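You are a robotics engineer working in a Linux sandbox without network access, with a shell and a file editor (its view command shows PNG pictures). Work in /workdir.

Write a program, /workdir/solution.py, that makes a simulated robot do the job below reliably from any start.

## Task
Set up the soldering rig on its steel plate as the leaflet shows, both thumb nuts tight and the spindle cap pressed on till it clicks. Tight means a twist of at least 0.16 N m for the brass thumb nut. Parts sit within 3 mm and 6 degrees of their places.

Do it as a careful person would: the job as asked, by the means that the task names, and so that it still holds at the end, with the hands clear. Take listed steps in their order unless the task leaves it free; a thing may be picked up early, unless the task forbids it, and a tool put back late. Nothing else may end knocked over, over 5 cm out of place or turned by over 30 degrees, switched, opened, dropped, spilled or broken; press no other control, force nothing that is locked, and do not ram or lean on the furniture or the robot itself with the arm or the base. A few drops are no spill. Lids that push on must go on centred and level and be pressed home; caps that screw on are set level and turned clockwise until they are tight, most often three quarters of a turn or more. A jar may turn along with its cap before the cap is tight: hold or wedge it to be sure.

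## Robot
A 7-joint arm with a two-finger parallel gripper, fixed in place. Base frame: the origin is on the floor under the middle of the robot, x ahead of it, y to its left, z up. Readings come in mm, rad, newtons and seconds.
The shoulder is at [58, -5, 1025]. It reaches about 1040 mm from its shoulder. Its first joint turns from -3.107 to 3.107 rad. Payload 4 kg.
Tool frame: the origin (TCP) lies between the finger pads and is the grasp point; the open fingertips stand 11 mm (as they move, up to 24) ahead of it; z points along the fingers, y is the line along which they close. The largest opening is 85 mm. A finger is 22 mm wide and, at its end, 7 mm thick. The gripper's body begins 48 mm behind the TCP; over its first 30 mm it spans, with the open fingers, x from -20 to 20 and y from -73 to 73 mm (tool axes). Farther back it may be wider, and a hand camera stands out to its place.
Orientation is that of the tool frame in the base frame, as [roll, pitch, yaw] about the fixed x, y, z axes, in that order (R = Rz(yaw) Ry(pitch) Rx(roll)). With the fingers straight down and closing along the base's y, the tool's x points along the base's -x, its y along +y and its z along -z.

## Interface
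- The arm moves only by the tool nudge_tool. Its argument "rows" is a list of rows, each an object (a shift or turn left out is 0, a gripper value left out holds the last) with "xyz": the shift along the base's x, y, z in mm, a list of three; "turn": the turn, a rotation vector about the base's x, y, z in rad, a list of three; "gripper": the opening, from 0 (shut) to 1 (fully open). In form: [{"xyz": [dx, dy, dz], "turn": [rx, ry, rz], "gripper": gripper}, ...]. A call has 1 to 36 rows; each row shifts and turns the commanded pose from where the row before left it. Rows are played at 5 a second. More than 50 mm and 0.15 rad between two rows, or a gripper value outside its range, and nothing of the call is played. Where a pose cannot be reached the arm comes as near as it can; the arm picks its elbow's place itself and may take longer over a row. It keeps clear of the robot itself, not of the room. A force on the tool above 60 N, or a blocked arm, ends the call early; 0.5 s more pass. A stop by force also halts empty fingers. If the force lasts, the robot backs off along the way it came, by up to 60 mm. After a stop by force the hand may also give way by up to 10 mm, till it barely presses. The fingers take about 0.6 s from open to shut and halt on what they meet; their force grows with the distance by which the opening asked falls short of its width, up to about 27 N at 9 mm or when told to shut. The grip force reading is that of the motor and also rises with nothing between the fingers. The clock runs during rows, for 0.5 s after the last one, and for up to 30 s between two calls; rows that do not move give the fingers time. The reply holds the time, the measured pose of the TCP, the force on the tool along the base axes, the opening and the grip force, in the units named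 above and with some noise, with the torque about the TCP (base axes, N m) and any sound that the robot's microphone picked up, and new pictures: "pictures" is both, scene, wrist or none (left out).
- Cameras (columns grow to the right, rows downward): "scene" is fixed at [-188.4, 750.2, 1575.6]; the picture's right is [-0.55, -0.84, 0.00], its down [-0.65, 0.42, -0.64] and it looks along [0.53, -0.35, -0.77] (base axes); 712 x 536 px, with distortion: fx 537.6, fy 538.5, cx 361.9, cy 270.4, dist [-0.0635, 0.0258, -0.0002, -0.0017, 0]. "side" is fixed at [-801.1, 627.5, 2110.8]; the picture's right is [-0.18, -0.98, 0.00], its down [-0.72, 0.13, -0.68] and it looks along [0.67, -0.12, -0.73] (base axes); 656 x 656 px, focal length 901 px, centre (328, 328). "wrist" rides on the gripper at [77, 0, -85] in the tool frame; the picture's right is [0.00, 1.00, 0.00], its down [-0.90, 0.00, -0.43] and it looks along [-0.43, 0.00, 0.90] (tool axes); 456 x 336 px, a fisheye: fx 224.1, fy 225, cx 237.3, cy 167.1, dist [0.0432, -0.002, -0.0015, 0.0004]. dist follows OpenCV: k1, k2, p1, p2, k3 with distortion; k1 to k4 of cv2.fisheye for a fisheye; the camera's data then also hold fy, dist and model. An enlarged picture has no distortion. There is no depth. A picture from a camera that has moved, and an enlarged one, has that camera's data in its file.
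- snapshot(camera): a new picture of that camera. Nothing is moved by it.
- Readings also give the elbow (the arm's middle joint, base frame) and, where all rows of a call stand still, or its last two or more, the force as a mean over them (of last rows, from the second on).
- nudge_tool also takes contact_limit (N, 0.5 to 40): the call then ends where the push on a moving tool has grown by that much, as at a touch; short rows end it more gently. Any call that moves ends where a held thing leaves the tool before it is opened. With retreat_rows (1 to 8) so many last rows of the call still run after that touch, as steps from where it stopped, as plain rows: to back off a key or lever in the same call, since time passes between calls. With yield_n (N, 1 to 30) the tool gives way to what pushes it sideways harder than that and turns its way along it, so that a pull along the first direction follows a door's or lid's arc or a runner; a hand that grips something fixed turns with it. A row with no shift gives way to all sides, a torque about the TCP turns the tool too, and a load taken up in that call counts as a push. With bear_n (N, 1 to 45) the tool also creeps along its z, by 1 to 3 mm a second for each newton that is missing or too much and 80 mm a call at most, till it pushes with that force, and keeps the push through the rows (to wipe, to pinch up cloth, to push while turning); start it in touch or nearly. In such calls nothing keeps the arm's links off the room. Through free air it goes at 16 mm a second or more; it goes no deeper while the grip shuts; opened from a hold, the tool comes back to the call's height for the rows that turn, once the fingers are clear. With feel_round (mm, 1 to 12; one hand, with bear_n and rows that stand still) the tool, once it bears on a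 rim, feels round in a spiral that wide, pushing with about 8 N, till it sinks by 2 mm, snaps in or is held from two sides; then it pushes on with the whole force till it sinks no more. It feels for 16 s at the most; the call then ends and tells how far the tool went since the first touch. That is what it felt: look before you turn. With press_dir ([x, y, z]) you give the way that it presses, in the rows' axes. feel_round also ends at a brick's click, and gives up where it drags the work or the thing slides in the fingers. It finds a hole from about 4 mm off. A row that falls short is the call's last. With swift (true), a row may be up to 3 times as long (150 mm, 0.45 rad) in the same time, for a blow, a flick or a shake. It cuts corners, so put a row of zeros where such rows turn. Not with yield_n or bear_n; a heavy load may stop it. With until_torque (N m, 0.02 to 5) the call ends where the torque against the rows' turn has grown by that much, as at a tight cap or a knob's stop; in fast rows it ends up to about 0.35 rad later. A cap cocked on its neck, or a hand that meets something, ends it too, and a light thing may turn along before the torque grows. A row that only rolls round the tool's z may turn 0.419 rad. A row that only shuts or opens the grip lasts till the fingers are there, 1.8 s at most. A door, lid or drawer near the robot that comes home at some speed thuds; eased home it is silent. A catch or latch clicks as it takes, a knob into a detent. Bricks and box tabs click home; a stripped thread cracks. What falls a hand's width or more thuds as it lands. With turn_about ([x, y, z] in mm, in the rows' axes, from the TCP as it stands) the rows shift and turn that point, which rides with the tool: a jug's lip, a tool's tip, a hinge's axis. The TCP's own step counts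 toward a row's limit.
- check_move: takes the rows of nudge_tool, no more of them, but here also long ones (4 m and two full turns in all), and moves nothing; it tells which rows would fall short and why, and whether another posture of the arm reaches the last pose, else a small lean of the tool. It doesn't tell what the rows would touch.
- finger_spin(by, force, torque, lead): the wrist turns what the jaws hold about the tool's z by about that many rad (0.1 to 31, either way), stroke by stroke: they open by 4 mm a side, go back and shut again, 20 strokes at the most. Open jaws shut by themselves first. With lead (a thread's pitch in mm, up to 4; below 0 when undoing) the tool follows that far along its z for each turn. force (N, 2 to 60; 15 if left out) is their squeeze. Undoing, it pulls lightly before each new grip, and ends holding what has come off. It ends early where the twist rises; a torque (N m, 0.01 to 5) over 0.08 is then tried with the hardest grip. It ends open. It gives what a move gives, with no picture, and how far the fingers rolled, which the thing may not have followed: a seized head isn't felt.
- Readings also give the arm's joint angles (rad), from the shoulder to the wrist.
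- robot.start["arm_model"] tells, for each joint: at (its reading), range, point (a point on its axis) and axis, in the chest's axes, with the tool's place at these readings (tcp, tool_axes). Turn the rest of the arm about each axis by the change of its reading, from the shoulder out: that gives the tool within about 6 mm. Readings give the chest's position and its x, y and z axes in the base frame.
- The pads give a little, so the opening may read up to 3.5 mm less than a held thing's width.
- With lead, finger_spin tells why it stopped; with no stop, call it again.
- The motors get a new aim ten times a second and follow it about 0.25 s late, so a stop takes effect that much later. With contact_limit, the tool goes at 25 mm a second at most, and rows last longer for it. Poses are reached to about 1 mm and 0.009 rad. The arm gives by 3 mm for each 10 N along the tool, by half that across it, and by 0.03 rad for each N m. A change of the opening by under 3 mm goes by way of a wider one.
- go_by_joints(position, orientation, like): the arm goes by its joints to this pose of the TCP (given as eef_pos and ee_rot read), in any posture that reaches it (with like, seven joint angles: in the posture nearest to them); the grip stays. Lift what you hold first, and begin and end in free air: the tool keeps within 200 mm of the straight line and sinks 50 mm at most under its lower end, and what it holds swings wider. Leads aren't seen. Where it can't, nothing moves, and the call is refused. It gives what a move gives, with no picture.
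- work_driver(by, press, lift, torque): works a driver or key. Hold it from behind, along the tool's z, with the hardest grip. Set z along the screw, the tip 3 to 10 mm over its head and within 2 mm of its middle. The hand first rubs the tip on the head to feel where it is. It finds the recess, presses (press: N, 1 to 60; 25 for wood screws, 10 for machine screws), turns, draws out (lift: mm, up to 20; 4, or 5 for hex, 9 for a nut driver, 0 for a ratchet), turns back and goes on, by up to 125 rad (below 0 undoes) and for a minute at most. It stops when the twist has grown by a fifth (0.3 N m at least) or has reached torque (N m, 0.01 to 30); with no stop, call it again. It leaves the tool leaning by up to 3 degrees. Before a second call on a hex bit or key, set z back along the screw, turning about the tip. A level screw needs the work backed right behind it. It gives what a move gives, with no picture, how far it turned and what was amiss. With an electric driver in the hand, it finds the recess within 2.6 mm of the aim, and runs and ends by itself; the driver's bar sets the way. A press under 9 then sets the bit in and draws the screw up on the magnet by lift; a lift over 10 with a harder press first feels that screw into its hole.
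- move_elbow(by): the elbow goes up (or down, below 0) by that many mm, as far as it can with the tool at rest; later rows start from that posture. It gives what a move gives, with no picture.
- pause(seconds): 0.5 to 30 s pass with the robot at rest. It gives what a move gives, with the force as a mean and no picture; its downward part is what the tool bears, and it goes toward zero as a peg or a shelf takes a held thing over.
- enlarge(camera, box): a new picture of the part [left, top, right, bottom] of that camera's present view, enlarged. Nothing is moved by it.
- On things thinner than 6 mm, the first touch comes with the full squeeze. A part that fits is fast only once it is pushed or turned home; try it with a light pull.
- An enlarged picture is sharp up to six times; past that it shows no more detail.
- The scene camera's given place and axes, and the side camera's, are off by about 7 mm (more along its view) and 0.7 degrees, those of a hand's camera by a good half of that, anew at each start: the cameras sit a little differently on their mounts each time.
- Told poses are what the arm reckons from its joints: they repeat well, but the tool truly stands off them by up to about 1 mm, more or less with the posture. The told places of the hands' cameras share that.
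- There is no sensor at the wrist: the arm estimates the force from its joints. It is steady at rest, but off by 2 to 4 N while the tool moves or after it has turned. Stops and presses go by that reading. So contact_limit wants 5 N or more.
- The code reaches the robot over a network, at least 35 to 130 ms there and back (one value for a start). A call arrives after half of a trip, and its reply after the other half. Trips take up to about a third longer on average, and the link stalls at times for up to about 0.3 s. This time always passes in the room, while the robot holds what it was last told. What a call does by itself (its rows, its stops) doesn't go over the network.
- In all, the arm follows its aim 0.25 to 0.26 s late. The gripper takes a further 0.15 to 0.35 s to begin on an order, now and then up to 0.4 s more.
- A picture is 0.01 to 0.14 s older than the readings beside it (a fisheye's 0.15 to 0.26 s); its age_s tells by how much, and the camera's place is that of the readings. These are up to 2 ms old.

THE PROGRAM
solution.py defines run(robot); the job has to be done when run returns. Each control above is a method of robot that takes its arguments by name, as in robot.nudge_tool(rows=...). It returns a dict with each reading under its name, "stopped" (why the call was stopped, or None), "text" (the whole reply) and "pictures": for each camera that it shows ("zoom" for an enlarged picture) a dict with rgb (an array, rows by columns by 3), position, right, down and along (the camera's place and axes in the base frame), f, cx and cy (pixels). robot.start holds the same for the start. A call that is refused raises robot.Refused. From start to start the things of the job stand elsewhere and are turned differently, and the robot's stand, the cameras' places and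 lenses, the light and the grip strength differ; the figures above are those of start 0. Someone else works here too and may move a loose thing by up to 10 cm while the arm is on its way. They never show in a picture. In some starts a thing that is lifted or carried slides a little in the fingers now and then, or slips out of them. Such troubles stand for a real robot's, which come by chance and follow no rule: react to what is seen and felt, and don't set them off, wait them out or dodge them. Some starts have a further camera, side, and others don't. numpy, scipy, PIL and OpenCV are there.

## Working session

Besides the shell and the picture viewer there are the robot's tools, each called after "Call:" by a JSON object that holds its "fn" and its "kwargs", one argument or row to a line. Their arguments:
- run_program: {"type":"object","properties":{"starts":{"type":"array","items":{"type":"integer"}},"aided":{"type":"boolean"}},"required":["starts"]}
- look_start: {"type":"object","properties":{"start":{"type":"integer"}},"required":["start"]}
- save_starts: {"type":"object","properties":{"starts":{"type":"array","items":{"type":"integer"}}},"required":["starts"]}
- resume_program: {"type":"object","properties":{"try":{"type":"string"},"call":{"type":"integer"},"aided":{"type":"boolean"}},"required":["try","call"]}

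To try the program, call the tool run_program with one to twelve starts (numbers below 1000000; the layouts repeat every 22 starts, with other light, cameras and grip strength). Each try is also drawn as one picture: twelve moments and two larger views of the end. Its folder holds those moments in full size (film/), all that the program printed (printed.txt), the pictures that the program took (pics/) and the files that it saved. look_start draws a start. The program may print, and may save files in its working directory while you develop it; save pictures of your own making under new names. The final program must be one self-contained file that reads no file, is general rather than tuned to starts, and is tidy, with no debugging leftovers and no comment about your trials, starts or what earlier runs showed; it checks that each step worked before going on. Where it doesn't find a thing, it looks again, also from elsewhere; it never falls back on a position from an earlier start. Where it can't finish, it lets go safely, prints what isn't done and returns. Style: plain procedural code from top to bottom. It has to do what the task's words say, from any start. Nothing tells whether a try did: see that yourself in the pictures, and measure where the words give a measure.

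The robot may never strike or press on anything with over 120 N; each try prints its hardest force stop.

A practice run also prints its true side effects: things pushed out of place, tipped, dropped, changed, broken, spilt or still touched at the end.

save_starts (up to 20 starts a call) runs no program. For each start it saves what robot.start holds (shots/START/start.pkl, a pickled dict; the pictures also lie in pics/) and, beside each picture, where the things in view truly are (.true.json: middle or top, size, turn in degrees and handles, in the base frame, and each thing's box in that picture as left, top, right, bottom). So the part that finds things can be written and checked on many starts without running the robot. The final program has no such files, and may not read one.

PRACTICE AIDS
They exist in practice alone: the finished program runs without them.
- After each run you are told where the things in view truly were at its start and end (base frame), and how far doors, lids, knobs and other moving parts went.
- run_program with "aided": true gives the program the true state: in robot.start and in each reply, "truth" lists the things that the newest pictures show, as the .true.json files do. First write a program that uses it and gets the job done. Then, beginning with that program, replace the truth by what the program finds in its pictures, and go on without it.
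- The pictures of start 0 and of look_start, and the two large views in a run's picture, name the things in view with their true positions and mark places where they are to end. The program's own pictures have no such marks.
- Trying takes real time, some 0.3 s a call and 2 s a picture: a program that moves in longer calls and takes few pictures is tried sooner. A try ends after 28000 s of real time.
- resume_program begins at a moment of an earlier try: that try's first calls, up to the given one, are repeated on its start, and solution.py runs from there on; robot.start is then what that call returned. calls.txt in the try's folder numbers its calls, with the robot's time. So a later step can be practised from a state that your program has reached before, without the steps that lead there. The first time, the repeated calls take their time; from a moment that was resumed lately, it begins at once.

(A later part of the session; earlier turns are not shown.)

View /tmp/s130.png

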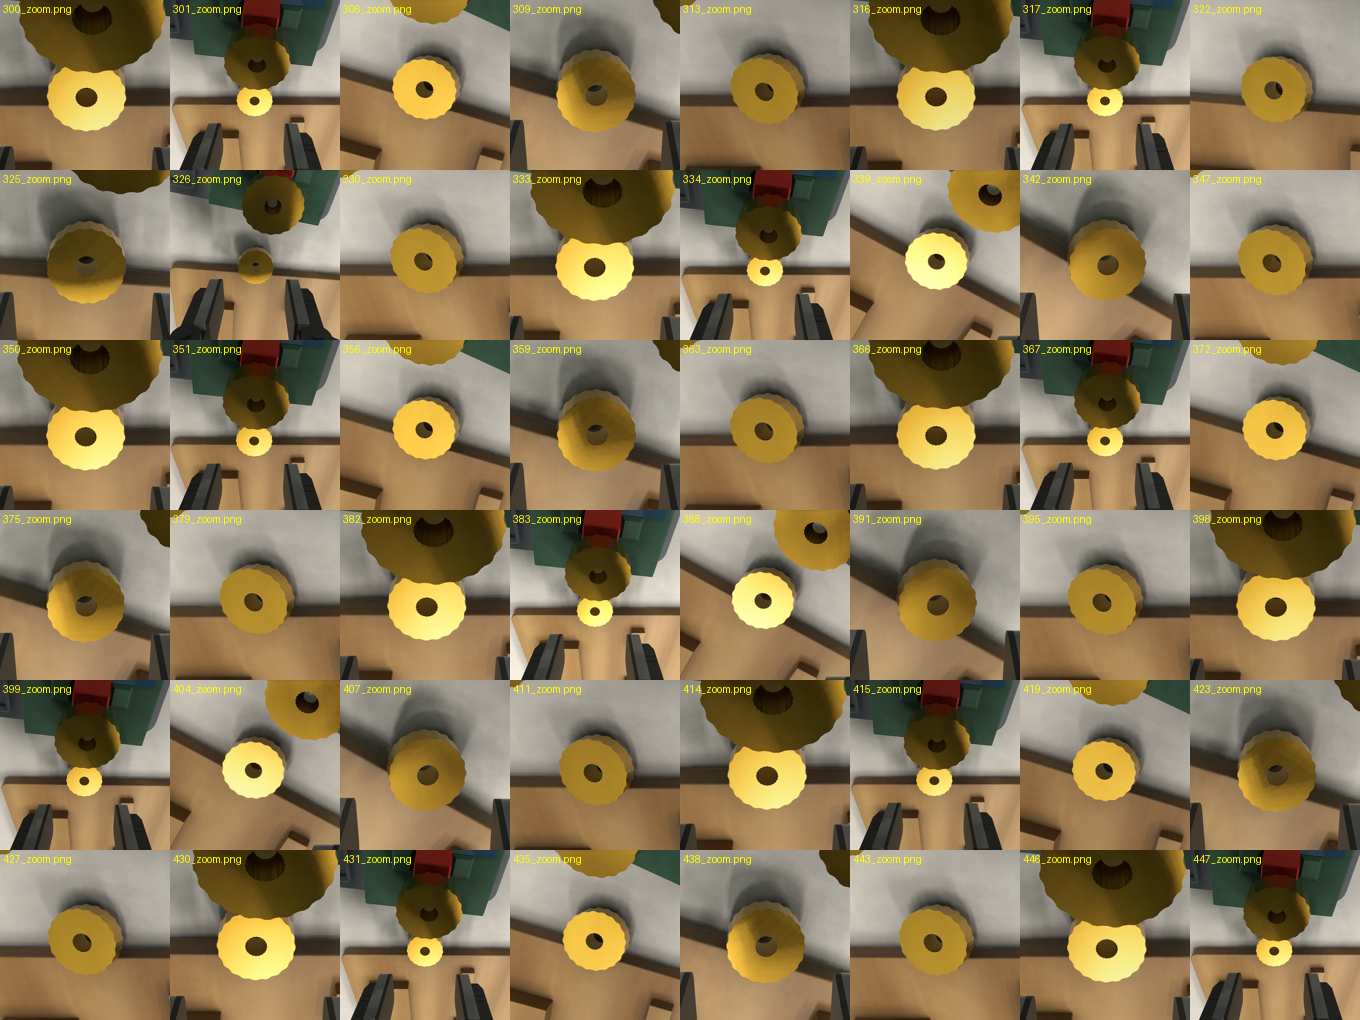

